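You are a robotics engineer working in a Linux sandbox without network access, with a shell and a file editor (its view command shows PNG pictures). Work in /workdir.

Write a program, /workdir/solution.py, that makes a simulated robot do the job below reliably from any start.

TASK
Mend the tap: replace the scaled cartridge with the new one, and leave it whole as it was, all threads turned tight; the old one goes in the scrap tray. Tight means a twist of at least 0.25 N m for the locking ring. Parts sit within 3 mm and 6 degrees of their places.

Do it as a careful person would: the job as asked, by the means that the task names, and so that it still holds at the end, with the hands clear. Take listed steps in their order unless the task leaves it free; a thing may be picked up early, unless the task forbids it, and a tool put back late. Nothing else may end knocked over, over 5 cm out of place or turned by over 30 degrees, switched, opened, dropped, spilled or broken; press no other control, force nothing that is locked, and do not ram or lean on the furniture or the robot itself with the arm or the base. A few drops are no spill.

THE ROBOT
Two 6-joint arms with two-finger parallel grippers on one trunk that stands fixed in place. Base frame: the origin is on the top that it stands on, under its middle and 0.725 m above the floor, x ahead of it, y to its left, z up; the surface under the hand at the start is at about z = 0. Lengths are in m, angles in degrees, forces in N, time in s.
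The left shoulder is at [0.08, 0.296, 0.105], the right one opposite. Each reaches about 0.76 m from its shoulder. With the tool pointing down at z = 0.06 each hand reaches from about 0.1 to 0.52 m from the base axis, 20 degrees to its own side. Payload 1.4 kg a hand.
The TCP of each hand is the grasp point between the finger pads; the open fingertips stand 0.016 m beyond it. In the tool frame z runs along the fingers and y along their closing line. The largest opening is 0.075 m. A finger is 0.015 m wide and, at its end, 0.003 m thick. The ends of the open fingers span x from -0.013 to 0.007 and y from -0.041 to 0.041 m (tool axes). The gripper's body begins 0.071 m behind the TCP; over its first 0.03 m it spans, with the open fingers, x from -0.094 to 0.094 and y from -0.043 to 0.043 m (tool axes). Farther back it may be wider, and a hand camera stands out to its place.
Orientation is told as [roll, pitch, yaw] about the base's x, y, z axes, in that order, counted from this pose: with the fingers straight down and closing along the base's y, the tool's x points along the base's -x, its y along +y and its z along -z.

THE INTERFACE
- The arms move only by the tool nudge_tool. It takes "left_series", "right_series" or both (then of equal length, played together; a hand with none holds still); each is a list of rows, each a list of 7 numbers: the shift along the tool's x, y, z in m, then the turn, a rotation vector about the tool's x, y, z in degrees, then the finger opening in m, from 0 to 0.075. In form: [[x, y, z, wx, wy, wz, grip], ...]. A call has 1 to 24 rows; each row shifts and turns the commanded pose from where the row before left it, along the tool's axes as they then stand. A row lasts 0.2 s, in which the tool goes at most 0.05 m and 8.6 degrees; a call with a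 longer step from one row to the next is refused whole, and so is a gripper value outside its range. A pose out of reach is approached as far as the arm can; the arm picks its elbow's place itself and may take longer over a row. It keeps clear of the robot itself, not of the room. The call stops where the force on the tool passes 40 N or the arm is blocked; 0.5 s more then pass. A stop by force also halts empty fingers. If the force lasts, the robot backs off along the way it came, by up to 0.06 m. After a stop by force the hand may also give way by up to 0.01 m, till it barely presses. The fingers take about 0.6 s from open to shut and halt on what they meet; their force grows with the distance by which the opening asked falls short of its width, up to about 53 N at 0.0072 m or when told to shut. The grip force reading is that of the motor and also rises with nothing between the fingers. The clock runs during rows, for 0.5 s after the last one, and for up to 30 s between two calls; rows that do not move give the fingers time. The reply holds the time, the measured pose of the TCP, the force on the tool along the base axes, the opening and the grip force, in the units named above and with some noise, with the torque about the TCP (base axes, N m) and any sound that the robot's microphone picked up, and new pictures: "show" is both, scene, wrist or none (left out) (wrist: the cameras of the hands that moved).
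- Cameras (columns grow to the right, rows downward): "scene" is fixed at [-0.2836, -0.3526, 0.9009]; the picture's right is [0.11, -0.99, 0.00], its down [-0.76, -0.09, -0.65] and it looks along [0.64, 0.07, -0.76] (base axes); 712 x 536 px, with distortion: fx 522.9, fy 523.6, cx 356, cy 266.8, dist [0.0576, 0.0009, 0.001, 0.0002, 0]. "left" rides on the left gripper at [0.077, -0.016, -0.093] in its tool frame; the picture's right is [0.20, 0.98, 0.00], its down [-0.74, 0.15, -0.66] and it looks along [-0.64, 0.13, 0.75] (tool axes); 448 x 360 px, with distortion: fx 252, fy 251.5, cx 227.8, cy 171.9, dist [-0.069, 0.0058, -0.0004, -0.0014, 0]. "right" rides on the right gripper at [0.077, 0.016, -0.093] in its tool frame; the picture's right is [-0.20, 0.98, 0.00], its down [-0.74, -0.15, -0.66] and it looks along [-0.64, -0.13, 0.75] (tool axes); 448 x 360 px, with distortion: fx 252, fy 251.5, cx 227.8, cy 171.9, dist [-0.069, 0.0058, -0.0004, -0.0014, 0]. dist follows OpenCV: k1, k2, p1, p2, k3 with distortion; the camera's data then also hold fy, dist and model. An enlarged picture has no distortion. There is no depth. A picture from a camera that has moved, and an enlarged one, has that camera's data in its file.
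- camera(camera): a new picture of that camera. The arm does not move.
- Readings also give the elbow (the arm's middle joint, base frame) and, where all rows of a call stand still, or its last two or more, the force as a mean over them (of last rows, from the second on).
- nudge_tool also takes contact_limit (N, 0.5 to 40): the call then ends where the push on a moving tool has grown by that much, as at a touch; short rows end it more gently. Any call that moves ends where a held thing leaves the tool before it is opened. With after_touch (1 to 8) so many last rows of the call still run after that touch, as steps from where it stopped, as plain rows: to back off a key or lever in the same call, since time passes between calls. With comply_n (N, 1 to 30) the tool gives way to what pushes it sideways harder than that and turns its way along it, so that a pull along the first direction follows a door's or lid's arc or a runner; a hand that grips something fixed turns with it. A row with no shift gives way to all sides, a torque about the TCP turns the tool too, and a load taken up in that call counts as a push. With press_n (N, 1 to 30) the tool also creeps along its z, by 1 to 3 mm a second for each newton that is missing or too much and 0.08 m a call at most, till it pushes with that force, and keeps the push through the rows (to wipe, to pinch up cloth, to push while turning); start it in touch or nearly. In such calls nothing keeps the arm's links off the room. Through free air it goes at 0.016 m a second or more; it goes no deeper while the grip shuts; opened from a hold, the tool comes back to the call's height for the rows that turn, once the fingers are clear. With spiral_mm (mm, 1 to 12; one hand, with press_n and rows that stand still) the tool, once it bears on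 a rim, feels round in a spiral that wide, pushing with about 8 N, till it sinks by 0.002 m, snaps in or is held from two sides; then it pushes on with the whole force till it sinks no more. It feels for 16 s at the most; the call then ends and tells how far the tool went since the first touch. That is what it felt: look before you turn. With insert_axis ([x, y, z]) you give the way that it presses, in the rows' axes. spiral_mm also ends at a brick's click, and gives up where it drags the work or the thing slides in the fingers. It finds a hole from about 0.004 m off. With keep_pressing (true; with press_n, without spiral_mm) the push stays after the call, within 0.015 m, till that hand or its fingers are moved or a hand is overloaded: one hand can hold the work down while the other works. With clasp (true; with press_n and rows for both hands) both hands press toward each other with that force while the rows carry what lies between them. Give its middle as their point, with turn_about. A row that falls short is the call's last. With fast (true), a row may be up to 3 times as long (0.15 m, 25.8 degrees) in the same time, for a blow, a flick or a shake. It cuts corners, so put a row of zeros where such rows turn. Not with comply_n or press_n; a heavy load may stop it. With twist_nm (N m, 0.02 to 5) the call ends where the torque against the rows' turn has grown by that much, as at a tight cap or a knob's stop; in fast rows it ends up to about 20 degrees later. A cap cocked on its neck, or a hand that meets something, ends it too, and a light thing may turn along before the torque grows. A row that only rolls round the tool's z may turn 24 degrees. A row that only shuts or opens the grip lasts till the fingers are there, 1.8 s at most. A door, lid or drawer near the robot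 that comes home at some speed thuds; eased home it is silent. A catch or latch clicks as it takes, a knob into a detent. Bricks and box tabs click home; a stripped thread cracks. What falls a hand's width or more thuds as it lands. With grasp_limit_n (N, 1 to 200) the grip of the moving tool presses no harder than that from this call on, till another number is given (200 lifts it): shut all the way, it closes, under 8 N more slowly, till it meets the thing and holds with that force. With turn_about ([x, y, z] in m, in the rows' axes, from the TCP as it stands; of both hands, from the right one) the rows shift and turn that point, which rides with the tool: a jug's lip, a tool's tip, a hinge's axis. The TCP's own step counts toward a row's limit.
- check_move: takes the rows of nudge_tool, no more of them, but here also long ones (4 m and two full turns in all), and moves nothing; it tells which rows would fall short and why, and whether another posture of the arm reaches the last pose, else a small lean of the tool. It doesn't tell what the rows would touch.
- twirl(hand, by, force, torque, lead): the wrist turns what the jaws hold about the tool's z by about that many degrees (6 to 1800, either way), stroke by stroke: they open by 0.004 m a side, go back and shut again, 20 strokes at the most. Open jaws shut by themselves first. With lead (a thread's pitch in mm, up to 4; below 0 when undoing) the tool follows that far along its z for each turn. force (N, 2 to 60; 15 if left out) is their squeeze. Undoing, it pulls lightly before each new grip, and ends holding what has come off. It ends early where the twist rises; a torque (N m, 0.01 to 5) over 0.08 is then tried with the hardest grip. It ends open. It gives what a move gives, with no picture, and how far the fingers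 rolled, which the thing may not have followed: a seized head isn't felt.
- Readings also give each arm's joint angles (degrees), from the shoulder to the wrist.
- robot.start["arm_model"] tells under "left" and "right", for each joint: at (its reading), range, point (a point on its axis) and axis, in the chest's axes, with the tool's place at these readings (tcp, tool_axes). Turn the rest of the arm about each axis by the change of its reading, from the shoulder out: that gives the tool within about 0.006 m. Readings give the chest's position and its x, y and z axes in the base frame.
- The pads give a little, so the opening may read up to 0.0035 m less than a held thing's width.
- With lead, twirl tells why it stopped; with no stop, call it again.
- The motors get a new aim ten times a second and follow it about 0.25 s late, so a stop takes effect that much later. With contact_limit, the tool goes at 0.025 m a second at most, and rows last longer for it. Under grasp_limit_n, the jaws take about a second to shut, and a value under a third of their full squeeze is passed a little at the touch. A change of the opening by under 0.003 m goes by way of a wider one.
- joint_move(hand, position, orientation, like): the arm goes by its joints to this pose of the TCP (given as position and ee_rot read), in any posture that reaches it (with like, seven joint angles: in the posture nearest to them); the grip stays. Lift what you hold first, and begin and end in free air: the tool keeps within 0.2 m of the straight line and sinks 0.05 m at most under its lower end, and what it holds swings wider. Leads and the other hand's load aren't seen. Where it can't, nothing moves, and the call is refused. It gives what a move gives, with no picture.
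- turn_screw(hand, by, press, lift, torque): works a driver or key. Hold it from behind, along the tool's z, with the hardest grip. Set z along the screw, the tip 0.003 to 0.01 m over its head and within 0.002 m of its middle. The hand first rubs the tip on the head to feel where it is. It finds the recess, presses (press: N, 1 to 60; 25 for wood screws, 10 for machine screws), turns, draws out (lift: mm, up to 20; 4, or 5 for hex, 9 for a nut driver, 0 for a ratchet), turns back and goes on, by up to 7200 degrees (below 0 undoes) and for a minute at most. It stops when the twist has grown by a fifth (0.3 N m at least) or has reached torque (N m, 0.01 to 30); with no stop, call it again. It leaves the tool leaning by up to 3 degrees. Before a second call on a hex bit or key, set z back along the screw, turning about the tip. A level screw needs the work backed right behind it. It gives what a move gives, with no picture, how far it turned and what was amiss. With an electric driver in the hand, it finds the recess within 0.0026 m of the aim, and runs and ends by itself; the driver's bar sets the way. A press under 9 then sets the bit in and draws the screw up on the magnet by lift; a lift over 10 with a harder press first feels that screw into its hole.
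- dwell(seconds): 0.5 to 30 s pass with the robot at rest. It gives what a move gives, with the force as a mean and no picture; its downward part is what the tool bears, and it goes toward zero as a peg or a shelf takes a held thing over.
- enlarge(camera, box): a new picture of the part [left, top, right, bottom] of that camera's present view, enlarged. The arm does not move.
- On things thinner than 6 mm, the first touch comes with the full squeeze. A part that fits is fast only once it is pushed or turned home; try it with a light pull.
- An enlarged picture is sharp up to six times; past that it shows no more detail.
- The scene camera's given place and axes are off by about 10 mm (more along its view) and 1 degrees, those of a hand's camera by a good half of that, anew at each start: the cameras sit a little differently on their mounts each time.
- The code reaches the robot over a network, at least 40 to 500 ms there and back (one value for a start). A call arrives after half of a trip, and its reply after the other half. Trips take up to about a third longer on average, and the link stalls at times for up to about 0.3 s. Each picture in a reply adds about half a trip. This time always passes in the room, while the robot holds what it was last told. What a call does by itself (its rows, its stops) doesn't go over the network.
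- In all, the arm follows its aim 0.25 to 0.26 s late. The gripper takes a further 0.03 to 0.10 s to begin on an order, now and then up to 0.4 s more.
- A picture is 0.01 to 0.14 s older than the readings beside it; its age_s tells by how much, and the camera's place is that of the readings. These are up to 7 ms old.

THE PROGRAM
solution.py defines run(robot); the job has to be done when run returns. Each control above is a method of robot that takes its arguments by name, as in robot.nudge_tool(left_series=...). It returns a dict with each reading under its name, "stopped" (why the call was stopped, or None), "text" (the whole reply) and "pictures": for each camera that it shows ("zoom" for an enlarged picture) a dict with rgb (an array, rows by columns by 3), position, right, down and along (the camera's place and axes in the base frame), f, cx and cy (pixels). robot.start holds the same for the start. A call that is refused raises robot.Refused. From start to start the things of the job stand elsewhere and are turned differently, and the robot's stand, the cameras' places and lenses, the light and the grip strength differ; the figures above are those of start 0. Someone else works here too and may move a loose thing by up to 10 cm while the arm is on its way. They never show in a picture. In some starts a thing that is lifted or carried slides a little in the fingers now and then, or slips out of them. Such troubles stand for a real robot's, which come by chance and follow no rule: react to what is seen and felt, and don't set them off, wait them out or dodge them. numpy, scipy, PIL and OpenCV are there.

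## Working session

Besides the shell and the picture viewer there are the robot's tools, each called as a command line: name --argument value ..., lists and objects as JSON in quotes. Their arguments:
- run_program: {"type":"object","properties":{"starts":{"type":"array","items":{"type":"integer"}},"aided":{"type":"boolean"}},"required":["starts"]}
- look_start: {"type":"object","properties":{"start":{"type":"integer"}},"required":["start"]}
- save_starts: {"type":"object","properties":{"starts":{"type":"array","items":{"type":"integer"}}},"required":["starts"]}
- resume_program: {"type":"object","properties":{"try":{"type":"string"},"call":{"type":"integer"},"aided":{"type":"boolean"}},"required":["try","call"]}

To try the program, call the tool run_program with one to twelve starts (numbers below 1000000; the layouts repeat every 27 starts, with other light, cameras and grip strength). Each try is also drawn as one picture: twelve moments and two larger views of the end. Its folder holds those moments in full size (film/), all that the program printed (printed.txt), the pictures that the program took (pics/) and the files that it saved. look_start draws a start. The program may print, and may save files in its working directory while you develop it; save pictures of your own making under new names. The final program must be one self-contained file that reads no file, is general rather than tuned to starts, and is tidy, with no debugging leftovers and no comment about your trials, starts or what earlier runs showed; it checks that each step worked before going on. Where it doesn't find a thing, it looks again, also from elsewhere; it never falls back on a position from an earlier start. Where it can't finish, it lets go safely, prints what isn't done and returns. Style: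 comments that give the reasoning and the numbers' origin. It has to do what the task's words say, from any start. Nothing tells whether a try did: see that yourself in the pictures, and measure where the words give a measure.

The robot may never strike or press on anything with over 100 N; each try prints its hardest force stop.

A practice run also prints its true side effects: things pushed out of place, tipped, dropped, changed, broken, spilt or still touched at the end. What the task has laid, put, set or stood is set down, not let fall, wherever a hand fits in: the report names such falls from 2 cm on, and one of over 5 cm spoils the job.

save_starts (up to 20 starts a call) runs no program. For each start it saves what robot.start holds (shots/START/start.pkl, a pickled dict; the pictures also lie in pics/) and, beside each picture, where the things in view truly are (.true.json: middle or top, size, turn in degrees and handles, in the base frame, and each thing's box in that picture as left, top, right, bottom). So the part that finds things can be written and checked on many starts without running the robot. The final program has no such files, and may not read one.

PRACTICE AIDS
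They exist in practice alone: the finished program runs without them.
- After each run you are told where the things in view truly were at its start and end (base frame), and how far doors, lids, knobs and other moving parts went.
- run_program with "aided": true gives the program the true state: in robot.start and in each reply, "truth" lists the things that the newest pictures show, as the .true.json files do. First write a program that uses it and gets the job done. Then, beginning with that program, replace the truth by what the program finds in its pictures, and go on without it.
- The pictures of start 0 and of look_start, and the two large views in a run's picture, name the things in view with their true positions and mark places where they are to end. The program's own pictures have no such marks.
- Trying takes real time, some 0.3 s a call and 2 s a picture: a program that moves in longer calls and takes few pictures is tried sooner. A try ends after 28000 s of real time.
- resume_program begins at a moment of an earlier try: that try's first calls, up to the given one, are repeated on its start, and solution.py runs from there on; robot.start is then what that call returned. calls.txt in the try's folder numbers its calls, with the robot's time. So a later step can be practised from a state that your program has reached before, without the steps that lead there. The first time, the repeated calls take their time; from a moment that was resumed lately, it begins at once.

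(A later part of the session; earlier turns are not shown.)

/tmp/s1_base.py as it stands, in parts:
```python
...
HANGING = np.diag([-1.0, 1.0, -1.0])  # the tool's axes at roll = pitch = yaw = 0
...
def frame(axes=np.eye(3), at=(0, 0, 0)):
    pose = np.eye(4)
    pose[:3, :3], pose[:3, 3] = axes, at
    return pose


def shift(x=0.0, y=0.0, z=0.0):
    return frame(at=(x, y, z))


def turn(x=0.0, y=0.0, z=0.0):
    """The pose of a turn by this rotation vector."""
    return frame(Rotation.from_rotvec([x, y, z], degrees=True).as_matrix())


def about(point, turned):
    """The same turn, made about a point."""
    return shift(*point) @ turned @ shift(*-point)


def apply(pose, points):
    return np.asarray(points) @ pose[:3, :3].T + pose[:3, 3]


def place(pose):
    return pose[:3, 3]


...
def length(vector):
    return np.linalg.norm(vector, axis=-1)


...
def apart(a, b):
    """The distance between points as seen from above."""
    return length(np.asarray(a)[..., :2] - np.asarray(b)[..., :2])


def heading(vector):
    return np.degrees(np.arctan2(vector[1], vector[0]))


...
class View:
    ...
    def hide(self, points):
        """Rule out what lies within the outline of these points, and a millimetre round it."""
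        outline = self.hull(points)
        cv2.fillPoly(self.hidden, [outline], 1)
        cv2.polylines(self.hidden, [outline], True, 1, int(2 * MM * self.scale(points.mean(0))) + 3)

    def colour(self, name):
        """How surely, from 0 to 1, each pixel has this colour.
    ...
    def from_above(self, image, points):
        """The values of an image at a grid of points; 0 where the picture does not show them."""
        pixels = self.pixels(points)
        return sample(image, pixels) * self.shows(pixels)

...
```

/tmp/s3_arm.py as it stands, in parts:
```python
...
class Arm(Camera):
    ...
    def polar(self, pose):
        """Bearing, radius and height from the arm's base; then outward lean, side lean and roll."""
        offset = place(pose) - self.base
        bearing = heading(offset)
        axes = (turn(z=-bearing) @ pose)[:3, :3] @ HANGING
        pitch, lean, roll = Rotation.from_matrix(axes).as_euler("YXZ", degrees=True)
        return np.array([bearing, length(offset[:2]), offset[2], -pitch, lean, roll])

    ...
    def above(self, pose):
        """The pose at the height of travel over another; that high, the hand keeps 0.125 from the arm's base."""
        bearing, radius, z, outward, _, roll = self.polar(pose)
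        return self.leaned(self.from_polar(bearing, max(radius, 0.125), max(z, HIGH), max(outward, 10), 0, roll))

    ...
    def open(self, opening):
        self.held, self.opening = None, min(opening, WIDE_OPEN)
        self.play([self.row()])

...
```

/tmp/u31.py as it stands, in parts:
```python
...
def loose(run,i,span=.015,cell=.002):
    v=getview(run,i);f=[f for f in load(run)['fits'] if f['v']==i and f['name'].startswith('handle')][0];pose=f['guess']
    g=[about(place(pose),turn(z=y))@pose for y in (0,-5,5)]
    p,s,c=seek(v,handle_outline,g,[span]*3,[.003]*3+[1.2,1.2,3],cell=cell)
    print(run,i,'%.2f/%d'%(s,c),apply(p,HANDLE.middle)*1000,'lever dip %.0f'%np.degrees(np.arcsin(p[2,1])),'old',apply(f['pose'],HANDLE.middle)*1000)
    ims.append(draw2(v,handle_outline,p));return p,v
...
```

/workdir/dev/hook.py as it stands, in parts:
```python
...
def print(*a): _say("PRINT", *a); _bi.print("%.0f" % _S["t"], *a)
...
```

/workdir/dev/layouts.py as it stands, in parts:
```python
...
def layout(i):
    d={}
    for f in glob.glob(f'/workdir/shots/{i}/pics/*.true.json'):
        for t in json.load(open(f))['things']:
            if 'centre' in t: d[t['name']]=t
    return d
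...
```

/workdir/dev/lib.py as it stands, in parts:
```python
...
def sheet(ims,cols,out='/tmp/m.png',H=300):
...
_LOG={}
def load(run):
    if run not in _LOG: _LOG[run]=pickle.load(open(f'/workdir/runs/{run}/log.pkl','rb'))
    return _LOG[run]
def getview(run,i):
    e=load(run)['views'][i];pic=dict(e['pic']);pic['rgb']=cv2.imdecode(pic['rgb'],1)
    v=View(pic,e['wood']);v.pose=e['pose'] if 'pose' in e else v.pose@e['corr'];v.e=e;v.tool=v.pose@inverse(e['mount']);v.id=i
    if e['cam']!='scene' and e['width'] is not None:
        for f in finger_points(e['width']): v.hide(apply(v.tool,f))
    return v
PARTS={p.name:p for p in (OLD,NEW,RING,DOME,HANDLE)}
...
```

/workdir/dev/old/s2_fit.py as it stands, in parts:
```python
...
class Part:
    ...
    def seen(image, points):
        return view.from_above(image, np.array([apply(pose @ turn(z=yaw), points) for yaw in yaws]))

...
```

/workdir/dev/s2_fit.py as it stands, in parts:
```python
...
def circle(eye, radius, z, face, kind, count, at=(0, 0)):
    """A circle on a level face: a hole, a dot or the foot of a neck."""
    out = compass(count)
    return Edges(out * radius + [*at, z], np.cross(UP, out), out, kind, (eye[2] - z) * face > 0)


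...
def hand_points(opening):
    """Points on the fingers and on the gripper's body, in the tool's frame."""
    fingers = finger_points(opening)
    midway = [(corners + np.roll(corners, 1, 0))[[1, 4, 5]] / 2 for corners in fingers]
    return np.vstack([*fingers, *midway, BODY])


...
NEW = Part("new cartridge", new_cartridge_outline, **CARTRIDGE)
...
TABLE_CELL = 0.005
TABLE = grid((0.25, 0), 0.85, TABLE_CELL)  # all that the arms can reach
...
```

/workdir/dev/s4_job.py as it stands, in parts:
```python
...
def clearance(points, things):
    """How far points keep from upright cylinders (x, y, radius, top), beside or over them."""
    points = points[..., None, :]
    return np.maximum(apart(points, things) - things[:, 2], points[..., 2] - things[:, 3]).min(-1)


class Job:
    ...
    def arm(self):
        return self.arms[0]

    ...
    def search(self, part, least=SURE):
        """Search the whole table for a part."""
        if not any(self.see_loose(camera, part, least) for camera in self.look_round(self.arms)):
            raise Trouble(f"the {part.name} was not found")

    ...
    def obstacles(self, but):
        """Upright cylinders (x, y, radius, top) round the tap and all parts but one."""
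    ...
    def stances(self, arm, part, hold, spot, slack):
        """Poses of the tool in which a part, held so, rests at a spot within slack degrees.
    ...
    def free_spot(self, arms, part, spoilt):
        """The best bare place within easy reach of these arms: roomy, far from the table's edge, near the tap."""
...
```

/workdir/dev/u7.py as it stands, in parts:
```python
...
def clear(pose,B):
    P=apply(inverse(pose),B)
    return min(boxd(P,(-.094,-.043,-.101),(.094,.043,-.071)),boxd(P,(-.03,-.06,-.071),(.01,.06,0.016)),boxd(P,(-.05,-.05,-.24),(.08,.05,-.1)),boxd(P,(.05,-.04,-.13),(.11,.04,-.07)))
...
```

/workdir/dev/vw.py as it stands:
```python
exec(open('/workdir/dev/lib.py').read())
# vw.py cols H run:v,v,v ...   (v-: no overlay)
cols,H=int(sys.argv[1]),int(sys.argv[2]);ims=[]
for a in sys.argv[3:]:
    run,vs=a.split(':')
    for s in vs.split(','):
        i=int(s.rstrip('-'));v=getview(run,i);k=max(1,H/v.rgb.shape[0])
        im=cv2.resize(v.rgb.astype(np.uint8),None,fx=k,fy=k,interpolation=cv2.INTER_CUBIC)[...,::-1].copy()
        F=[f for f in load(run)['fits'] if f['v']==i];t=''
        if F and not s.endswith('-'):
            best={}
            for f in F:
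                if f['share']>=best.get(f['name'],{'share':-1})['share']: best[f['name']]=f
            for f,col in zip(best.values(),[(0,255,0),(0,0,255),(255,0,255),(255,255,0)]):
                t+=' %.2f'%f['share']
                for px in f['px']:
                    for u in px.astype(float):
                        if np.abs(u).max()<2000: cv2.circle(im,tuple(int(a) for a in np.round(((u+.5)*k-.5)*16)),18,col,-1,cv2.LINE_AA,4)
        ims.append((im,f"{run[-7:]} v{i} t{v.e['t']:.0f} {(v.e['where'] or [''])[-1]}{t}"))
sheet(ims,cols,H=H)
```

```bash
cd /workdir && ls runs/023_start207 runs/023_start207/film | head -40; cat dev/end.py; cat dev/lg.sh; grep -n "PRINT" runs/023_start204/log.txt; python3 - <<'EOF'
import pickle,glob
for d in sorted(glob.glob('/workdir/runs/016_start*'))[:12]:
    V=pickle.load(open(d+'/log.pkl','rb'))['views']
    T=[v['truth'] for v in V if v['truth']]
    def seq(n): 
        s=[round(t[n].get('turn',t[n].get('turned',0)) if not isinstance(t[n].get('turn'),list) else t[n]['turn'][-1]) for t in T if n in t]; return (s[0],s[-1]) if s else None
    if d.endswith('27'): print(T[0])
    try: print(d[-8:],{n:seq(n) for n in ('new cartridge','locking ring','cover dome','tap handle')})
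    except Exception as e: print(e)
EOF
```

```text
runs/023_start207:
calls.txt
film
film.png
log.pkl
log.txt
pics
printed.txt
solution.py

runs/023_start207/film:
00_0s.png
01_28s.png
02_52s.png
03_90s.png
04_131s.png
05_168s.png
06_240s.png
07_300s.png
08_415s.png
09_573s.png
10_636s.png
11_715s.png
import sys, pickle, glob, re
for d in sorted(glob.glob(f"/workdir/runs/{sys.argv[1]}_start*"), key=lambda s: int(s.split("start")[1])):
    V = pickle.load(open(d + "/log.pkl", "rb"))["views"]
    first, last = {}, {}
    for v in V:
        for n, t in (v["truth"] or {}).items():
            first.setdefault(n, t); last[n] = t
    if len(sys.argv) > 2: print(last); break
    h = [n for n in first if "handle" in n][0]
    print(d.split("/")[-1], {k: (first[h].get(k), last[h].get(k)) for k in ("yaw", "turn", "tilt", "foot_top_z") if k in last[h]})
#!/bin/bash
# lg.sh run from to : compact log between times
awk -v a=$2 -v b=$3 '$1+0>=a && $1+0<=b || $1!~/^[0-9.]+$/' runs/$1/log.txt | sed -E 's/ +/ /g; s/\[ /[/g; s/ \]/]/g; s/([0-9])\.([] ])/\1\2/g; s/-0([] ])/0\1/g; s/d=\[0 0 0\] //; s/w=\[0 0 0\] //; s/, / /g; s/\(<\[.*>\) \.//; s/stopped in row ([0-9]+) .*/STOP\1/; s/\{.contact_limit.: ([0-9.]+)\}/cl\1/; s/\{.grasp_limit_n.: ([0-9]+)\}/gl\1/; s/\{.twist_nm.: ([0-9.]+)\}/tw\1/; s/moved //' | grep -v -E '^ ?[0-9.]+ (TRACK_TAP|TRACK_HELD.*|FREE_SPOTS.*|= True)$' | cut -c1-${4:-170}
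429: 278.8 PRINT Trouble: the locking ring is not where it was.
841: 561.9 PRINT The tap is mended.
{'new cartridge': {'name': 'new cartridge', 'centre': [0.151, 0.062, 0.033], 'size': [0.035, 0.035, 0.066], 'yaw': -75.0, 'tilt': 0, 'foot_top_z': [0.0, 0.066]}, 'cover dome': {'name': 'cover dome', 'centre': [0.301, -0.124, 0.07], 'size': [0.057, 0.057, 0.036], 'yaw': -45.0, 'tilt': 0, 'foot_top_z': [0.052, 0.088]}, 'tap handle': {'name': 'tap handle', 'centre': [0.281, -0.144, 0.103], 'size': [0.044, 0.1, 0.026], 'yaw': -45.0, 'tilt': 0, 'foot_top_z': [0.089, 0.116]}, 'scrap tray': {'name': 'scrap tray', 'centre': [0.433, -0.524, 0.011], 'size': [0.13, 0.11, 0.022], 'yaw': -76.0, 'tilt': 0, 'foot_top_z': [0.0, 0.022]}, 'leaflet': {'name': 'leaflet', 'centre': [0.557, 0.132, 0.133], 'size': [0.42, 0.193, 0.265], 'yaw': -34.0, 'tilt': 0, 'foot_top_z': [0.0, 0.265]}}
_start27 {'new cartridge': (0, 0), 'locking ring': (0, 0), 'cover dome': (0, 0), 'tap handle': (0, 0)}
_start28 {'new cartridge': (0, 0), 'locking ring': (0, 0), 'cover dome': (0, 0), 'tap handle': (0, 0)}
_start29 {'new cartridge': (0, 0), 'locking ring': (0, 0), 'cover dome': (0, 0), 'tap handle': (0, 0)}
_start30 {'new cartridge': (0, 0), 'locking ring': (0, 0), 'cover dome': (0, 0), 'tap handle': (0, 0)}
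_start31 {'new cartridge': (0, 0), 'locking ring': (0, 0), 'cover dome': (0, 0), 'tap handle': (0, 0)}
_start37 {'new cartridge': (0, 0), 'locking ring': (0, 0), 'cover dome': (0, 0), 'tap handle': (0, 0)}
_start38 {'new cartridge': (0, 0), 'locking ring': (0, 0), 'cover dome': (0, 0), 'tap handle': (0, 0)}
_start39 {'new cartridge': (0, 0), 'locking ring': (0, 0), 'cover dome': (0, 0), 'tap handle': (0, 0)}
_start43 {'new cartridge': (0, 0), 'locking ring': (0, 0), 'cover dome': (0, 0), 'tap handle': (0, 0)}
_start51 {'new cartridge': (0, 0), 'locking ring': (0, 0), 'cover dome': (0, 0), 'tap handle': (0, 0)}
_start52 {'new cartridge': (0, 0), 'locking ring': (0, 0), 'cover dome': (0, 0), 'tap handle': (0, 0)}
_start53 {'new cartridge': (0, 0), 'locking ring': (0, 0), 'cover dome': (0, 0), 'tap handle': (0, 0)}
```

```bash
cd /workdir && python3 - <<'EOF'
import pickle,glob
for d in sorted(glob.glob('/workdir/runs/016_start*')+glob.glob('/workdir/runs/017_start*')):
    V=pickle.load(open(d+'/log.pkl','rb'))['views']
    T=[v['truth'] for v in V if v['truth']]
    def seq(n): 
        s=[round(t[n]['yaw']) for t in T if n in t]; return (s[0],s[-1]) if s else None
    print(d[-12:],*[f"{n[:6]}{seq(n)}" for n in ('scaled cartridge','new cartridge','locking ring','cover dome','tap handle')])
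EOF
python3 -c "
from PIL import Image
im=Image.open('/workdir/runs/023_start204/film.png'); print(im.size)"
```

```text
/016_start27 scaled(-45, -109) new ca(-75, -118) lockin(-45, -42) cover (-45, -24) tap ha(-45, -45)
/016_start28 scaled(-45, -110) new ca(138, 123) lockin(-45, -25) cover (-45, -47) tap ha(-45, -45)
/016_start29 scaled(-90, 147) new ca(-86, -173) lockin(-90, -66) cover (-90, -82) tap ha(-90, -90)
/016_start30 scaled(90, 148) new ca(-129, -66) lockin(90, 114) cover (90, 71) tap ha(90, 113)
/016_start31 scaled(-45, -93) new ca(162, 118) lockin(-45, -8) cover (-45, -46) tap ha(-45, -45)
/016_start37 scaled(-90, 134) new ca(-110, -61) lockin(-90, -57) cover (-90, -94) tap ha(-90, -90)
/016_start38 scaled(90, 130) new ca(5, 50) lockin(90, 62) cover (90, 125) tap ha(90, 90)
/016_start39 scaled(45, 108) new ca(-75, -77) lockin(45, 55) cover (45, 46) tap ha(45, 45)
/016_start43 scaled(-45, -102) new ca(117, 58) lockin(-45, 169) cover (-45, -37) tap ha(-45, -45)
/016_start51 scaled(-90, 176) new ca(-137, 122) lockin(-90, -39) cover (-90, -92) tap ha(-90, -90)
/016_start52 scaled(-45, -132) new ca(177, 160) lockin(-45, -12) cover (-45, -27) tap ha(-45, -45)
/016_start53 scaled(-45, -103) new ca(-130, -161) lockin(-45, -13) cover (-45, -51) tap ha(-45, -45)
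/017_start32 scaled(-45, -45) new ca(24, 24) lockin(-45, -45) cover (-45, -45) tap ha(-45, -5)
/017_start33 scaled(-90, -173) new ca(-124, -105) lockin(-90, 103) cover (-90, 63) tap ha(-90, 124)
/017_start34 scaled(-45, -45) new ca(-76, -76) lockin(-45, -9) cover (-45, -86) tap ha(-45, 140)
/017_start35 scaled(-45, -45) new ca(139, 139) lockin(-45, -45) cover (-45, -45) tap ha(-45, -37)
/017_start36 scaled(-45, 54) new ca(-36, -35) lockin(-45, 65) cover (-45, -112) tap ha(-45, -80)
/017_start40 scaled(-45, 145) new ca(-166, 166) lockin(-45, -5) cover (-45, 47) tap ha(-45, -45)
/017_start41 scaled(-45, -45) new ca(-168, -157) lockin(-45, -45) cover (-45, -147) tap ha(-45, -165)
/017_start42 scaled(-45, 81) new ca(-169, -57) lockin(-45, -24) cover (-45, -118) tap ha(-45, -89)
/017_start45 scaled(-90, 18) new ca(7, 170) lockin(-90, -47) cover (-90, -94) tap ha(-90, -90)
/017_start46 scaled(-45, -45) new ca(-60, -60) lockin(-45, -45) cover (-45, -46) tap ha(-45, -104)
/017_start48 scaled(-45, -45) new ca(66, 66) lockin(-45, -45) cover (-45, 173) tap ha(-45, -79)
/017_start57 scaled(90, 139) new ca(-129, -67) lockin(90, 143) cover (90, -118) tap ha(90, 90)
(1280, 1000)
```

View /workdir/runs/023_start204/film.png

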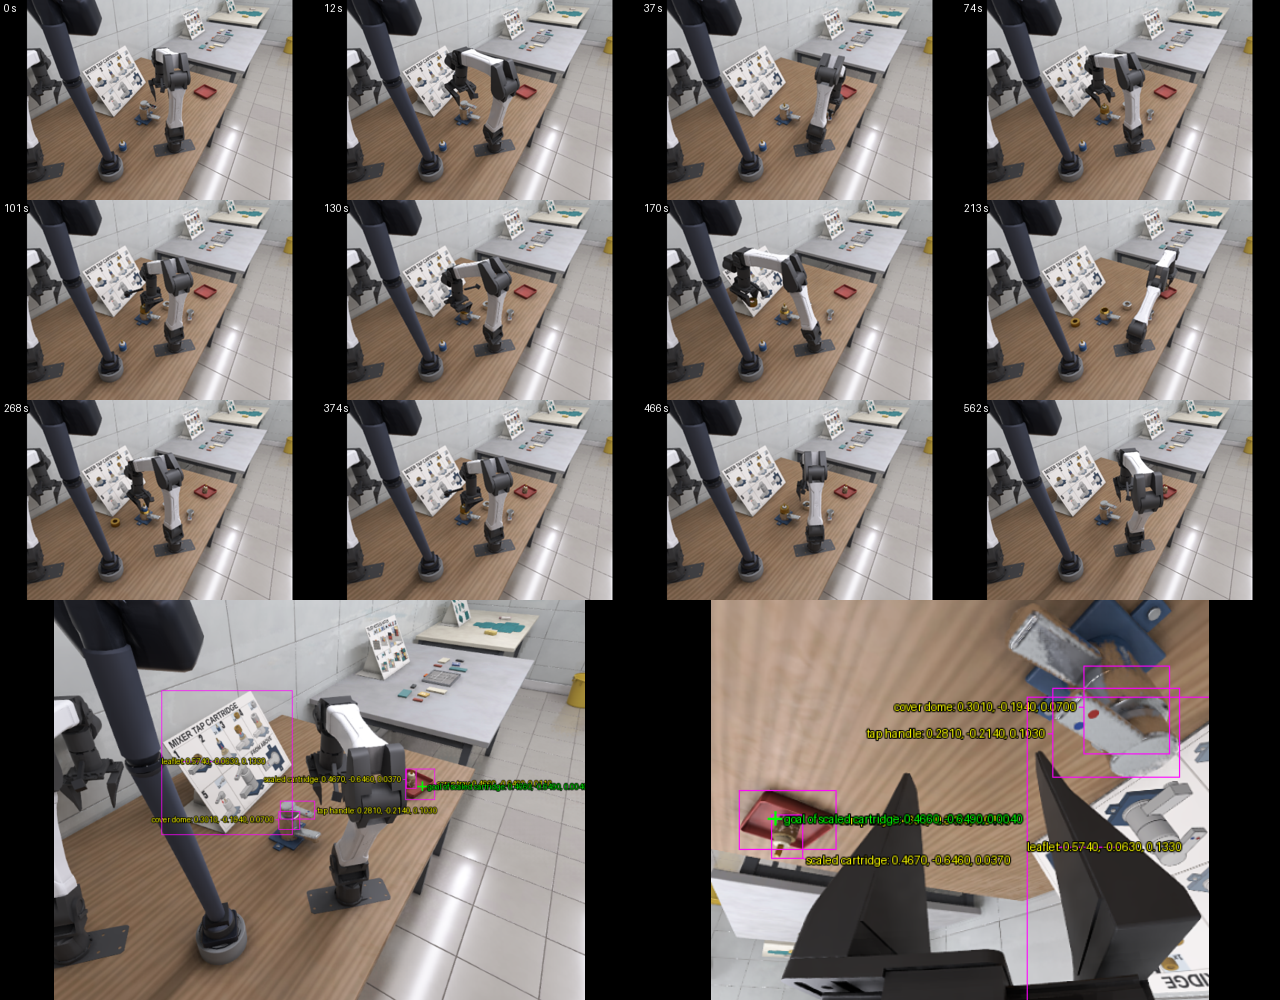

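```bash
cd /workdir && cat > dev/leaf.py <<'EOF'
# least distance of the gripper's body/camera to the leaflet board, over the logged poses
import sys,re; sys.path.insert(0,"/workdir/dev")
from lib import *
def board(n):
    t=layout(n%27); t=t['leaflet']; return t
def dist(P,t):
    L=apply(inverse(shift(*t['centre'][:2])@turn(z=t['yaw'])),P)
    # board: x in +-.21, leaning from y=-.0965 (z=0) to y=+.04 (z=.265)
    a=np.array([-.0965,0]);b=np.array([.04,.265]);d=b-a
    s=np.clip(((L[:,1:]-a)@d)/(d@d),0,1);e=length(L[:,1:]-a-s[:,None]*d)
    return np.hypot(e,np.maximum(abs(L[:,0])-.21,0)).min()
CAM=np.array([[x,y,z] for x in (.06,.1) for y in (-.02,.04) for z in (-.08,-.12)])
for d in sorted(glob.glob(f"/workdir/runs/{sys.argv[1]}*")):
    n=int(d.split('start')[1]);t=board(n);out=[];where=''
    if not glob.glob(d+'/log.txt'): continue
    for l in open(d+'/log.txt'):
        w=re.match(r'\s*[\d.]+\s+([A-Z_]{4,})',l)
        if w and not w[1].startswith('TRACK'): where=w[1]
        q=re.search(r'#\d+ ([lr]) .*p=\[(.*?)\] e=\[(.*?)\]',l)
        if q:
            T=frame(Rotation.from_euler("xyz",np.array(q[3].split(','),float),degrees=True).as_matrix()@HANGING,np.array(q[2].split(),float)/1e3)
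            out.append((dist(apply(T,np.vstack([hand_points(.075),CAM])),t),l.split()[0],q[1],where))
    out.sort();print(d[-8:],n%27,*["%.0f@%s %s %s;"%(o[0]*1e3,*o[1:]) for o in out[:int(sys.argv[2])]])
EOF
python3 dev/leaf.py 023 4; python3 - <<'EOF'
import cv2,glob,numpy as np
F=sorted(glob.glob('/workdir/runs/023_start204/film/*'));a=cv2.imread(F[0],0).astype(np.float32);print(a.shape)
for f in F:
    b=cv2.imread(f,0).astype(np.float32);s=a.shape[1]/531;box=np.s_[int(125*s):int(165*s),int(118*s):int(170*s)]
    print(f.split('/')[-1],np.round(cv2.phaseCorrelate(a[box],b[box])[0],2),end='; ')
EOF
```

```text
(400, 640)
00_0s.png [0. 0.]; 01_12s.png [ 0.01 -0.  ]; 02_37s.png [0.02 0.01]; 03_74s.png [-0.    0.04]; 04_101s.png [-0.02  0.02]; 05_130s.png [-0.03  0.04]; 06_170s.png [-0.51  0.35]; 07_213s.png [-1.25 -0.51]; 08_268s.png [-1.23 -0.5 ]; 09_374s.png [-1.23 -0.49]; 10_466s.png [-1.24 -0.49]; 11_562s.png [-0.99 -0.47]; Traceback (most recent call last):
  File "/workdir/dev/leaf.py", line 14, in <module>
    n=int(d.split('start')[1]);t=board(n);out=[];where=''
                                 ~~~~~^^^
  File "/workdir/dev/leaf.py", line 5, in board
    t=layout(n%27); t=t['leaflet']; return t
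                      ~^^^^^^^^^^^
KeyError: 'leaflet'
```

```bash
cd /workdir && cat dev/layouts.py; python3 -c "
import sys; sys.path.insert(0,'dev')
from layouts import layout
for i in range(27): print(i,[k for k in layout(i)] if 'leaflet' not in layout(i) else (layout(i)['leaflet']['centre'],layout(i)['leaflet']['yaw']))"; dev/lg.sh 023_start204 158 215 150 | grep -v seek | head -70
```

```text
import json,glob,pickle,numpy as np
def layout(i):
    d={}
    for f in glob.glob(f'/workdir/shots/{i}/pics/*.true.json'):
        for t in json.load(open(f))['things']:
            if 'centre' in t: d[t['name']]=t
    return d
if __name__=='__main__':
    import cv2
    ims=[]
    for i in range(27):
        d=layout(i);s=pickle.load(open(f'/workdir/shots/{i}/start.pkl','rb'))
        g=lambda n:(d[n]['centre'][:2]+[d[n]['yaw']]) if n in d else None
        print(i,'tap',g('cover dome'),'cart',g('new cartridge'),'tray',g('scrap tray'),'leaf',g('leaflet'),'L',s['left_position'],'R',s['right_position'])
        im=np.full((300,400,3),255,np.uint8);S=260
        P=lambda x,y:(int(200-y*S),int(220-x*S))
        def rect(t,col,sz=None):
            a=np.radians(t['yaw']);R=np.array([[np.cos(a),-np.sin(a)],[np.sin(a),np.cos(a)]]);sz=np.array(sz or t['size'][:2])/2
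            q=[P(*(R@(sz*k)+t['centre'][:2])) for k in([1,1],[1,-1],[-1,-1],[-1,1])];cv2.polylines(im,[np.array(q)],True,col,1)
        for n,c in(('leaflet',(0,0,0)),('scrap tray',(0,0,255)),('tap handle',(100,100,100))):
            if n in d: rect(d[n],c)
        if 'cover dome' in d: rect(d['cover dome'],(255,0,0),[.09,.09])
        if 'new cartridge' in d: cv2.circle(im,P(*d['new cartridge']['centre'][:2]),5,(255,100,0),-1)
        cv2.circle(im,P(0,0),13,(0,0,0),1)
        for y in(.3,-.3): cv2.circle(im,P(.06,y),10,(0,0,0),-1);cv2.circle(im,P(.06,y),int(.39*S),(0,200,0),1)
        for h in('left','right'): cv2.drawMarker(im,P(*s[h+'_position'][:2]),(0,150,0),0,12,2)
        cv2.putText(im,str(i),(5,20),0,.7,(0,0,0),2);cv2.rectangle(im,(0,0),(399,299),(0,0,0),1);ims.append(im)
    ims+= [ims[0]*0]*3
    cv2.imwrite('/tmp/lay.png',np.vstack([np.hstack(ims[i:i+5]) for i in range(0,30,5)]))
0 ([0.557, 0.132, 0.133], -34.0)
1 ([0.584, 0.014, 0.133], -41.0)
2 ([0.654, -0.263, 0.133], -80.0)
3 ['new cartridge', 'cover dome', 'tap handle', 'scrap tray']
4 ([0.614, 0.06, 0.133], -49.0)
5 ([0.552, 0.031, 0.133], -49.0)
6 ([0.637, -0.059, 0.133], -79.0)
7 ([0.699, -0.034, 0.133], -52.0)
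8 ([0.567, 0.166, 0.133], -51.0)
9 ([0.626, -0.086, 0.133], -59.0)
10 ([0.614, 0.039, 0.133], -100.0)
11 ['new cartridge', 'cover dome', 'tap handle', 'scrap tray']
12 ['new cartridge', 'cover dome', 'tap handle', 'scrap tray']
13 ([0.513, 0.096, 0.133], -38.0)
14 ([0.477, 0.116, 0.133], -48.0)
15 ([0.571, -0.065, 0.133], -36.0)
16 ([0.372, 0.071, 0.133], -42.0)
17 ([0.552, 0.015, 0.133], -103.0)
18 ([0.59, 0.041, 0.133], -91.0)
19 ([0.621, 0.017, 0.133], -35.0)
20 ([0.539, -0.13, 0.133], -92.0)
21 ([0.505, 0.116, 0.133], -39.0)
22 ([0.525, 0.092, 0.133], -63.0)
23 ([0.522, 0.06, 0.133], -65.0)
24 ([0.621, -0.159, 0.133], -72.0)
25 ([0.459, 0.105, 0.133], -40.0)
26 ([0.592, 0.052, 0.133], -58.0)
 160.2 #106 r 17r w=[0 0 -200] g=0 -> p=[299.7 -191.4 81.1] e=[-1.0 -1.7 124.1] F=[2.4 1.8 0.2] Tz=-0.03 o=49.1
 160.2 PRESS [2.1 -29.8 999.6] 0.01 7
 161.9 #107 r 5r d=[-0.1 0 -17] g=0 cl7 -> p=[297.5 -193.5 95.6] e=[-0.3 -1.8 124.3] F=[-1.3 -0.5 -2.2] Tz=0.0 o=49.1
 161.9 = False
 161.9 LIFT_OFF 0.116
 163.9 #108 r 7r d=[-0.2 0.4 -44.3] g=0 -> p=[297.8 -195 140.3] e=[-0.4 -1.8 124.3] F=[-2.7 -0.3 -2.3] Tz=0.01 o=49.1
 163.9 fit v33 ring 0.96/102 [0.1 -0.2 0][0.7 1.3 0] -> <[297.4 -193.9 118.9][-0.7 -0.3 155.7]>
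 163.9 PARK right (right)
 163.9 FREE_SPOT (right) locking ring ()
 163.9 = [285 -25 0]
 163.9 SET_DOWN right [285 -25 0] wood
 169.7 #111 r 19r d=[-186.5 70.2 -6.3] w=[8.3 2.2 74.1] g=0 -> p=[284.5 -28.4 163.9] e=[-0.3 -10.6 50.8] F=[-1.5 -3.0 -1.4] Tz=0.03 o=49.1
 169.7 fit v35 ring 0.95/103 [0 0 0][-0.1 0 0] -> <[287.5 -25.2 143][-5.3 -7.8 82.5]>
 171.8 #114 r 3r d=[12.5 0.9 111.2] w=[-1.9 8.9 0.2] g=0 -> p=[282.9 -23.3 59.5] e=[1.5 -2.0 50.6] F=[-0.2 -1.0 -0.5] Tz=-0.01 o=49.1
 171.8 fit v36 ring 0.94/103 [0 0 0][0 0 0] -> <[283.4 -22.2 38.2][0.7 -1.4 82]>
 173.5 #116 r 2r d=[1.8 -3.4 25.4] w=[-0.1 0.3 -0.1] g=0 -> p=[285.1 -25.4 33.1] e=[1.5 -2.0 50.5] F=[1.8 2.3 -0.2] Tz=-0.01 o=49.1
 173.5 settled set_down tol 2.0 over -0.9 miss 1.2
 173.5 PRESS [0 0 -1000] 0.0331 5
 175.0 #117 r 4r d=[0.5 -0.4 15] g=0 cl5 -> p=[283.6 -28 26.5] e=[1.4 -1.6 50.5] F=[-0.8 -1.0 -0.7] Tz=-0.03 o=49.1 STOP4
 176.6 #118 r 4r d=[-2.5 0.1 15.1] w=[-0.1 -0.4 0] g=0 cl5 -> p=[284.2 -27.1 22.6] e=[1.3 -1.5 50.5] F=[-0.8 -0.9 0.2] Tz=-0.02 o=49.1 STOP4
 178.1 #119 r 4r d=[-1.4 0 15.1] w=[-0.2 -0.5 0] g=0 cl5 -> p=[284.8 -25.8 21.3] e=[1.5 -1.8 50.7] F=[0.5 -0.1 -1.3] Tz=0.03 o=49.1 STOP4
 179.3 #120 r 4r d=[0 -0.4 15] w=[0 -0.2 0.2] g=0 cl5 -> p=[284.5 -25.5 21.3] e=[1.5 -1.8 50.9] F=[-0.7 0.8 -0.4] Tz=0.0 o=49.1 STOP3
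 179.3 LET_GO right
 180.4 #121 r 1r g=64 -> p=[284.6 -25.9 20.6] e=[1.6 -2.0 50.8] F=[1.0 1.7 -0.3] Tz=0.01 o=63.8
 181.7 #122 r 3r d=[-1.1 0.9 -31.3] g=64 -> p=[284.1 -26.2 48.1] e=[1.6 -1.7 50.9] F=[-0.1 -0.6 -2.7] Tz=0.01 o=63.8
 181.7 SCRAP scaled cartridge
 181.7 FETCH right scaled cartridge .
 181.7 CHOOSE right scaled cartridge <[299 -191.4 44.6][1.2 1.3 -43.4]> 
 181.7 = <[7.1 0 40.4][170.3 -2.6 -104.8]>
 181.7 PICK_UP right scaled cartridge <[7.1 0 40.4][170.3 -2.6 -104.8]>
 185.9 #124 r 1r g=50 -> p=[284.8 -26.4 48.8] e=[1.6 -1.7 50.8] F=[-0.4 -0.4 -1.0] Tz=0.01 o=49.8
 189.0 #125 r 12r d=[99.9 -114 -104.1] w=[4.1 -8.8 18.9] g=50 -> p=[300.2 -192.5 139.8] e=[1.9 -11.6 31.1] F=[2.2 0.4 1.9] Tz=-0.05 o=49.8
 191.0 #127 r 1r d=[0.6 -1.4 6.5] w=[0.4 0.8 -0.3] g=50 -> p=[300.9 -192.7 130.6] e=[1.6 -10.7 31.6] F=[2.4 0.1 2.2] Tz=0.01 o=49.8
 191.0 settled pick_up tol 5.0 over -2.6 miss 2.7
 193.1 #129 r 2r d=[5.5 -0.6 32.6] w=[0.3 -0.1 0] g=50 -> p=[303.4 -193 98.1] e=[1.6 -10.8 31.6] F=[-2.5 -0.4 -0.3] Tz=-0.03 o=49.8
 193.1 settled pick_up tol 3.0 over 0.6 miss 2.3
 194.9 #131 r 1r d=[5 0.2 13.9] w=[0.3 0 0.2] g=50 -> p=[300.4 -193.9 82.7] e=[1.4 -10.5 31.4] F=[2.7 1.8 1.0] Tz=0.03 o=49.8
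 195.8 #132 r 1r d=[-0.9 -0.2 -0.7] w=[0.1 -0.3 0] g=50 -> p=[300.4 -193.7 82.2] e=[1.2 -10.5 31.5] F=[2.5 0.6 1.6] Tz=-0.03 o=49.8
 195.8 settled pick_up tol 1.0 over -1.3 miss 1.5
 197.7 #134 r 1r d=[-0.1 0.8 -1.4] w=[0 0 -0.1] g=50 -> p=[300.7 -193.6 82.8] e=[1.2 -10.8 31.5] F=[0.5 -0.2 0.7] Tz=0.02 o=49.8
 198.6 #135 r 1r d=[0.3 0.8 -0.8] w=[0 0.3 -0.1] g=50 -> p=[299.2 -193.7 83.2] e=[1.1 -10.4 31.6] F=[-0.5 -0.6 -0.5] Tz=0.0 o=49.8
 198.6 settled pick_up tol 1.0 over -0.4 miss 1.0
 201.1 #137 r 1r g=0 gl30 -> p=[299.3 -194.3 83.2] e=[1.2 -10.4 31.4] F=[2.1 0.7 0.2] Tz=0.0 o=34.0
 201.1 LIFT_OFF 0.07
 202.8 #138 r 5r d=[-4.8 0 -27.6] g=0 -> p=[298.5 -194.1 109.5] e=[1.1 -9.7 31.6] F=[-2.2 -1.3 -2.2] Tz=0.03 o=34.0
 202.8 fit v42 old_cartridge 0.65/57 [0.1 -0.1 -0.2][-1.3 0.4 -0.1] -> <[299.5 -192.8 68.9][-1.1 1.4 -43.3]>
 202.8 HOVER right [482.1 -610.3 0]
 208.5 #141 r 18r d=[-171.6 -258.5 -6.2] w=[15.2 -7.4 66.5] g=0 -> p=[432.7 -575.1 167.1] e=[0.6 -18.3 -36.5] F=[4.3 -2.8 1.8] Tz=0.04 o=34.0
 208.5 SEE_TRAY right
 208.5 SET_DOWN right [464.9 -648.5 4] red
 210.6 #144 r 3r d=[-58.6 -34.4 24.9] w=[1.9 -12.3 4.5] g=0 -> p=[458.7 -643.9 167.4] e=[0.2 -30.1 -41.3] F=[-3.0 1.3 -2.4] Tz=0.02 o=34.0
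 210.6 fit v45 old_cartridge 0.66/57 [0.1 0.3 -0.1][1 -0.4 0.3] -> <[470.6 -654.5 130][19.4 -5.1 -116.9]>
 213.0 #147 r 3r d=[39.3 -0.6 81.9] w=[-1.3 10.5 0.1] g=0 -> p=[461.7 -647 75.4] e=[1.2 -20.0 -41.3] F=[-2.3 1.1 -1.0] Tz=-0.01 o=34.0
 213.0 fit v46 old_cartridge 0.58/51 [0 -0.2 0.2][0 0 0.1] -> <[468.8 -652.4 36][9.8 -1.7 -115.8]>
 214.6 #149 r 1r d=[7.9 0.3 15.2] w=[-0.3 0.5 -0.1] g=0 -> p=[460.4 -644.2 52.8] e=[1.4 -18.8 -41.3] F=[4.7 -3.7 0.7] Tz=-0.04 o=34.0
```

```bash
cd /workdir && python3 - <<'EOF'
s=open('dev/leaf.py').read()
s=s.replace("t=layout(n%27); t=t['leaflet']; return t","return layout(n%27).get('leaflet',dict(centre=[-.059,.487,0],yaw=29) if n%27==12 else None)").replace("if not glob.glob(d+'/log.txt')","if t is None or not glob.glob(d+'/log.txt')")
open('dev/leaf.py','w').write(s)
EOF
for r in 023 016 018 019; do python3 dev/leaf.py $r 3; done; python3 dev/vw.py 4 300 023_start204:34,35,36,37
```

```text
start201 12 105@429.6 l PICK_UP; 105@431.0 l PICK_UP; 106@433.8 l PICK_UP;
start203 14 70@276.7 r PICK_UP; 70@278.4 r PICK_UP; 71@275.7 r PICK_UP;
start204 15 0@180.4 r LET_GO; 0@178.1 r PRESS; 1@179.3 r PRESS;
start205 16 33@348.0 r PICK_UP; 33@350.7 r PICK_UP; 34@230.1 r PRESS;
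start206 17 0@72.5 r LET_GO; 0@71.5 r PRESS; 1@70.4 r PRESS;
start207 18 28@223.2 r PRESS; 28@224.7 r PRESS; 28@226.0 r LET_GO;
start208 19 156@69.7 r PICK_UP; 156@68.4 r PICK_UP; 157@72.2 r PICK_UP;
start209 20 49@546.7 r PICK_UP; 50@548.8 r PICK_UP; 50@545.8 r PICK_UP;
start210 21 102@65.3 r PRESS; 103@67.5 r LET_GO; 103@66.5 r PRESS;
start211 22 122@494.9 r SNAP_HOME; 122@72.4 r PICK_UP; 122@494.0 r SNAP_HOME;
start212 23 63@306.9 r PICK_UP; 63@309.0 r PICK_UP; 63@306.1 r PICK_UP;
_start27 0 85@216.7 l LOOKOUT; 117@243.4 r PICK_UP; 118@242.7 r PICK_UP;
_start28 1 76@270.2 r PICK_UP; 76@268.3 r PICK_UP; 76@271.4 r PICK_UP;
_start29 2 150@592.4 r PICK_UP; 150@594.3 r PICK_UP; 151@595.2 r PICK_UP;
_start31 4 202@564.5 r REGRIP_RING; 202@563.1 r SEE_ON_TAP; 204@638.2 r PRESS;
_start37 10 118@658.9 l PICK_UP; 118@661.3 l PICK_UP; 118@657.7 l PICK_UP;
_start39 12 107@334.3 l PICK_UP; 107@335.6 l PICK_UP; 108@333.4 l PICK_UP;
_start43 16 42@43.8 r PRESS; 42@46.2 r LET_GO; 42@45.1 r PRESS;
_start51 24 51@186.9 r PRESS; 52@189.3 r LET_GO; 52@188.3 r PRESS;
_start52 25 7@694.1 l LOOKOUT; 31@303.2 r PICK_UP; 33@307.9 r PICK_UP;
_start53 26 174@456.4 r SEE_ON_TAP; 174@428.9 r SEE_ON_TAP; 174@526.3 r LET_GO;
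start113 5 61@287.9 r PICK_UP; 61@285.9 r PICK_UP; 65@191.1 r PRESS;
start114 6 89@93.1 r PRESS; 89@94.2 r LET_GO; 89@91.7 r PRESS;
start115 7 101@308.6 r PICK_UP; 102@307.0 r PICK_UP; 103@309.4 r PICK_UP;
start116 8 180@225.3 r LET_GO; 180@224.2 r PRESS; 181@222.6 r PRESS;
start117 9 28@290.7 r PICK_UP; 29@289.8 r PICK_UP; 29@292.0 r PICK_UP;
start121 13 131@340.9 r PICK_UP; 131@338.7 r PICK_UP; 132@337.8 r PICK_UP;
start122 14 70@294.9 r PICK_UP; 71@295.8 r PICK_UP; 71@297.3 r PICK_UP;
start123 15 23@321.9 r PICK_UP; 24@318.9 r PICK_UP; 24@317.5 r PICK_UP;
start126 18 21@232.1 r PRESS; 21@233.2 r PRESS; 21@234.4 r LET_GO;
start127 19 157@53.7 r PICK_UP; 157@54.5 r PICK_UP; 157@187.9 r PICK_UP;
start129 21 118@78.2 r PRESS; 118@80.7 r LET_GO; 119@79.6 r PRESS;
start135 0 206@377.9 r PICK_UP; 207@376.0 r PICK_UP; 207@282.7 r LET_GO;
start136 1 185@701.1 r SNAP_HOME; 186@701.9 r SNAP_HOME; 186@703.9 r LET_GO;
start137 2 156@123.0 r PICK_UP; 157@409.8 r PICK_UP; 157@408.3 r PICK_UP;
start140 5 120@495.2 r PICK_UP; 121@493.1 r PICK_UP; 121@492.4 r PICK_UP;
start143 8 207@99.2 r LET_GO; 207@120.2 r PICK_UP; 207@122.6 r PICK_UP;
start145 10 154@589.0 l PICK_UP; 154@586.7 l PICK_UP; 155@584.3 l PICK_UP;
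start147 12 111@4420.4 l LOOKOUT; 112@2665.5 l LOOKOUT; 113@935.4 l LOOKOUT;
start149 14 155@555.0 r PICK_UP; 155@67.0 r PICK_UP; 156@552.1 r PICK_UP;
start151 16 99@105.0 r LET_GO; 99@302.1 r PRESS; 100@103.7 r PRESS;
start153 18 114@162.8 r PICK_UP; 114@164.8 r PICK_UP; 114@165.8 r PICK_UP;
start155 20 43@403.7 r PICK_UP; 43@400.9 r PICK_UP; 46@398.7 r PICK_UP;
start158 23 56@549.4 r PRESS; 56@567.1 r PICK_UP; 56@550.4 r LET_GO;
```

View /workdir/runs/023_start204/film/06_170s.png

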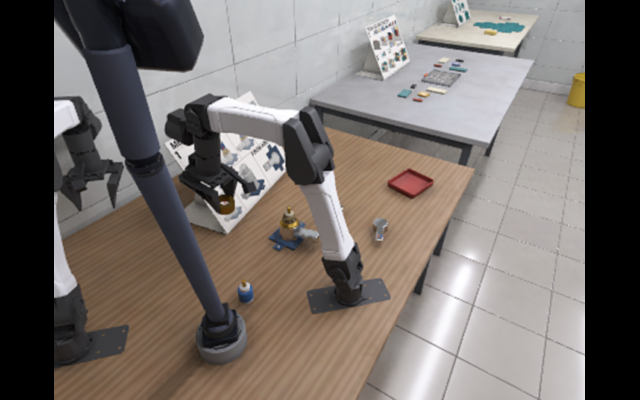

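```bash
cd /workdir && cat > dev/u44.py <<'EOF'
# offline: parking spots and stances against the leaflet
import sys,re,os; sys.path.insert(0,"/workdir/dev")
from lib import *
import lib
for f in ('s3_arm','s4_job'): exec(compile(open(f'/workdir/dev/{f}.py').read(),f,'exec'))
from multiprocessing import Pool
def dist(P,t):
    L=apply(inverse(shift(*t['centre'][:2])@turn(z=t['yaw'])),P)
    a=np.array([-.0965,0]);b=np.array([.04,.265]);d=b-a
    s=np.clip(((L[:,1:]-a)@d)/(d@d),0,1);e=length(L[:,1:]-a-s[:,None]*d)
    return np.hypot(e,np.maximum(abs(L[:,0])-.21,0)).min()
CAM=np.array([[x,y,z] for x in (.06,.1) for y in (-.02,.04) for z in (-.08,-.12)])
def cases(run):
    n=int(run.split('start')[1]);V=load(run)['views'];bare=np.zeros(TABLE.shape[:2],bool);out=[];done=set()
    for i,e in enumerate(V):
        if e['held'] in('handle','cover dome','locking ring') and e['held'] not in done and 'strip' in e['where'] and 'set_down' in e['where']:
            done.add(e['held']);out.append(dict(part=e['held'],hold=e['hold'],tap=e['tap'],stack=e['stack'],cam=e['cam'],sag=e['sag'],bare=bare.copy()))
            if len(done)==3: break
        if np.any(e['pic'].get('dist',0)):
            v=getview(run,i)
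            if e['cam']!='scene':
                if e['held']:
                    for b in PARTS[e['held']].blocks: v.hide(apply(v.tool@e['hold'],b))
                base=np.array([.06,.3 if e['cam']=='left' else -.3,0]);lv=turn(*apply(turn(z=heading(place(v.tool)-base)),e['sag']))
                v.pose=about(place(v.tool),inverse(lv))@v.pose
            bare|=v.from_above(v.colour('wood'),TABLE)>.5
    lib._LOG.clear();return run,n%27,out
if __name__=="__main__":
    runs=[d.split('/')[-1] for d in sorted(glob.glob("/workdir/runs/01[689]_start*")+glob.glob("/workdir/runs/02[3-9]_start*")) if os.path.exists(d+'/log.pkl')]
    pickle.dump(Pool(2).map(cases,runs,1),open('/workdir/dev/pcases.pkl','wb'))
EOF
time python3 dev/u44.py; cat > dev/u45.py <<'EOF'
import sys; sys.path.insert(0,"/workdir/dev")
from u44 import *
class R:
    Refused=KeyError
def one(c):
    run,lay,C=c;r=R();r.start=pickle.load(open(f'/workdir/shots/{lay}/start.pkl','rb'));L=layout(lay)
    leaf=L.get('leaflet',dict(centre=[-.059,.487,0],yaw=29) if lay==12 else dict(centre=[5,5,0],yaw=0))
    job=Job(r);job.tray=np.array(L['scrap tray']['centre'])*[1,1,0];job.loose[NEW]=shift(*L['new cartridge']['centre'][:2]);out=[]
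    for k in C:
        job.arms.sort(key=lambda a:a.name!=k['cam']);arm=job.arm;part=PARTS[k['part']]
        job.tap,job.stack,job.bare,arm.sag=k['tap'],{PARTS[n]:T for n,T in k['stack'].items()},k['bare'],k['sag']
        spot=job.free_spot([arm],part,[]);st=list(islice(job.stances(arm,part,k['hold'],spot,12),6))
        if hasattr(job,'overhang'): st.sort(key=job.overhang)
        if not st: out.append((spot,None,-1,-1));continue
        tool=st[0];job.loose[part]=tool@k['hold']
        d=min(dist(apply(p,np.vstack([hand_points(.07),CAM])),leaf) for p in (tool,arm.above(tool)))
        out.append((spot,arm.polar(tool)[5],d,clearance(spot,job.obstacles(part))))
    return run,lay,out,job.tap,job.arm.base,C[-1]['bare'] if C else None,leaf
if __name__=="__main__":
    Rr=Pool(2).map(one,[c for c in pickle.load(open('/workdir/dev/pcases.pkl','rb')) if c[2]],1);pickle.dump(Rr,open('/tmp/u45.pkl','wb'))
    A=[(o[2],o[3],apart(o[0],r[4]),apart(o[0],(0,0)),abs(o[1] or 0)/1e3) for r in Rr for o in r[2]]
    for n,col in zip(('leaf','gap','radius','mast','roll'),np.array(A).T*1e3): print(n,np.percentile(col,[0,2,5,16,50,84,100]).round())
    for r in Rr:
        for k,o in enumerate(r[2]):
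            if o[2]<.04: print(r[0],r[1],k,o[0][:2]*1e3,'roll',o[1] and round(o[1]),'d %.0f gap %.0f'%(o[2]*1e3,o[3]*1e3))
EOF
time python3 dev/u45.py
```

```text
real	0m12.560s
user	0m18.693s
sys	0m4.698s
multiprocessing.pool.RemoteTraceback: 
"""
Traceback (most recent call last):
  File "/workdir/dev/u45.py", line 8, in one
    job=Job(r);job.tray=np.array(L['scrap tray']['centre'])*[1,1,0];job.loose[NEW]=shift(*L['new cartridge']['centre'][:2]);out=[]
                                                                                          ~^^^^^^^^^^^^^^^^^
KeyError: 'new cartridge'
"""

The above exception was the direct cause of the following exception:

Traceback (most recent call last):
  File "/workdir/dev/u45.py", line 20, in <module>
    Rr=Pool(2).map(one,[c for c in pickle.load(open('/workdir/dev/pcases.pkl','rb')) if c[2]],1);pickle.dump(Rr,open('/tmp/u45.pkl','wb'))
KeyError: 'new cartridge'

real	0m18.238s
user	0m25.636s
sys	0m9.296s
```

```bash
cd /workdir && python3 - <<'EOF'
s=open('dev/u45.py').read()
s=s.replace("L=layout(lay)\n","L=layout(lay)\n    far=dict(centre=[.9,.9,0]);L.setdefault('new cartridge',far);L.setdefault('scrap tray',far)\n")
open('dev/u45.py','w').write(s)
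EOF
time python3 dev/u45.py; cat > dev/u46.py <<'EOF'
import sys; sys.path.insert(0,"/workdir/dev")
from lib import *
Rr=pickle.load(open('/tmp/u45.pkl','rb'));ims=[];seen=set()
for run,lay,out,tap,base,bare,leaf in Rr[::-1]:
    if lay in seen or (len(sys.argv)>1 and str(lay) not in sys.argv[1:]): continue
    seen.add(lay);k=2
    im=cv2.resize(np.uint8(bare*120+60),None,fx=k,fy=k,interpolation=0);im=cv2.cvtColor(im,cv2.COLOR_GRAY2BGR)
    P=lambda p:(int((p[1]-TABLE[0,0,1])/TABLE_CELL*k),int((p[0]-TABLE[0,0,0])/TABLE_CELL*k))
    T=shift(*leaf['centre'][:2])@turn(z=leaf['yaw']);cv2.polylines(im,[np.array([P(apply(T,[x,y,0])) for x,y in((-.21,-.0965),(.21,-.0965),(.21,.0965),(-.21,.0965))])],True,(255,255,255),1)
    cv2.circle(im,P(place(tap)),18,(255,0,0),2);cv2.circle(im,P(base),18,(0,0,0),-1)
    for o,c in zip(out,((0,0,255),(0,255,0),(0,255,255))): cv2.circle(im,P(o[0]),10,c,-1)
    ims.append((im[200:580,60:620][::-1,::-1].copy(),f"{run[:3]} L{lay}"))
sheet(ims,4 if len(ims)<13 else 6,H=260 if len(ims)<13 else 200)
EOF
python3 dev/u46.py 15 17 18 9 16 24 20 6 23 25 14 1
```

```text
leaf [   0.   18.   40.  103.  204.  411. 6930.]
gap [ 74.  85.  91.  98. 101. 116. 289.]
radius [196. 247. 266. 269. 272. 360. 407.]
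mast [251. 258. 299. 406. 470. 540. 576.]
roll [ 0.  0.  0.  0.  0.  0. 88.]
016_start43 16 2 [ 375. -155.] roll 0 d 12 gap 85
018_start123 15 2 [250. -30.] roll 0 d 33 gap 99
018_start126 18 2 [ 415. -140.] roll 0 d 22 gap 100
023_start204 15 2 [285. -25.] roll 0 d 0 gap 98
023_start205 16 2 [ 390. -195.] roll 0 d 31 gap 94
023_start206 17 1 [ 365. -190.] roll 0 d 1 gap 102
023_start207 18 2 [ 410. -135.] roll 0 d 28 gap 98
real	0m14.792s
user	0m23.246s
sys	0m5.025s
```

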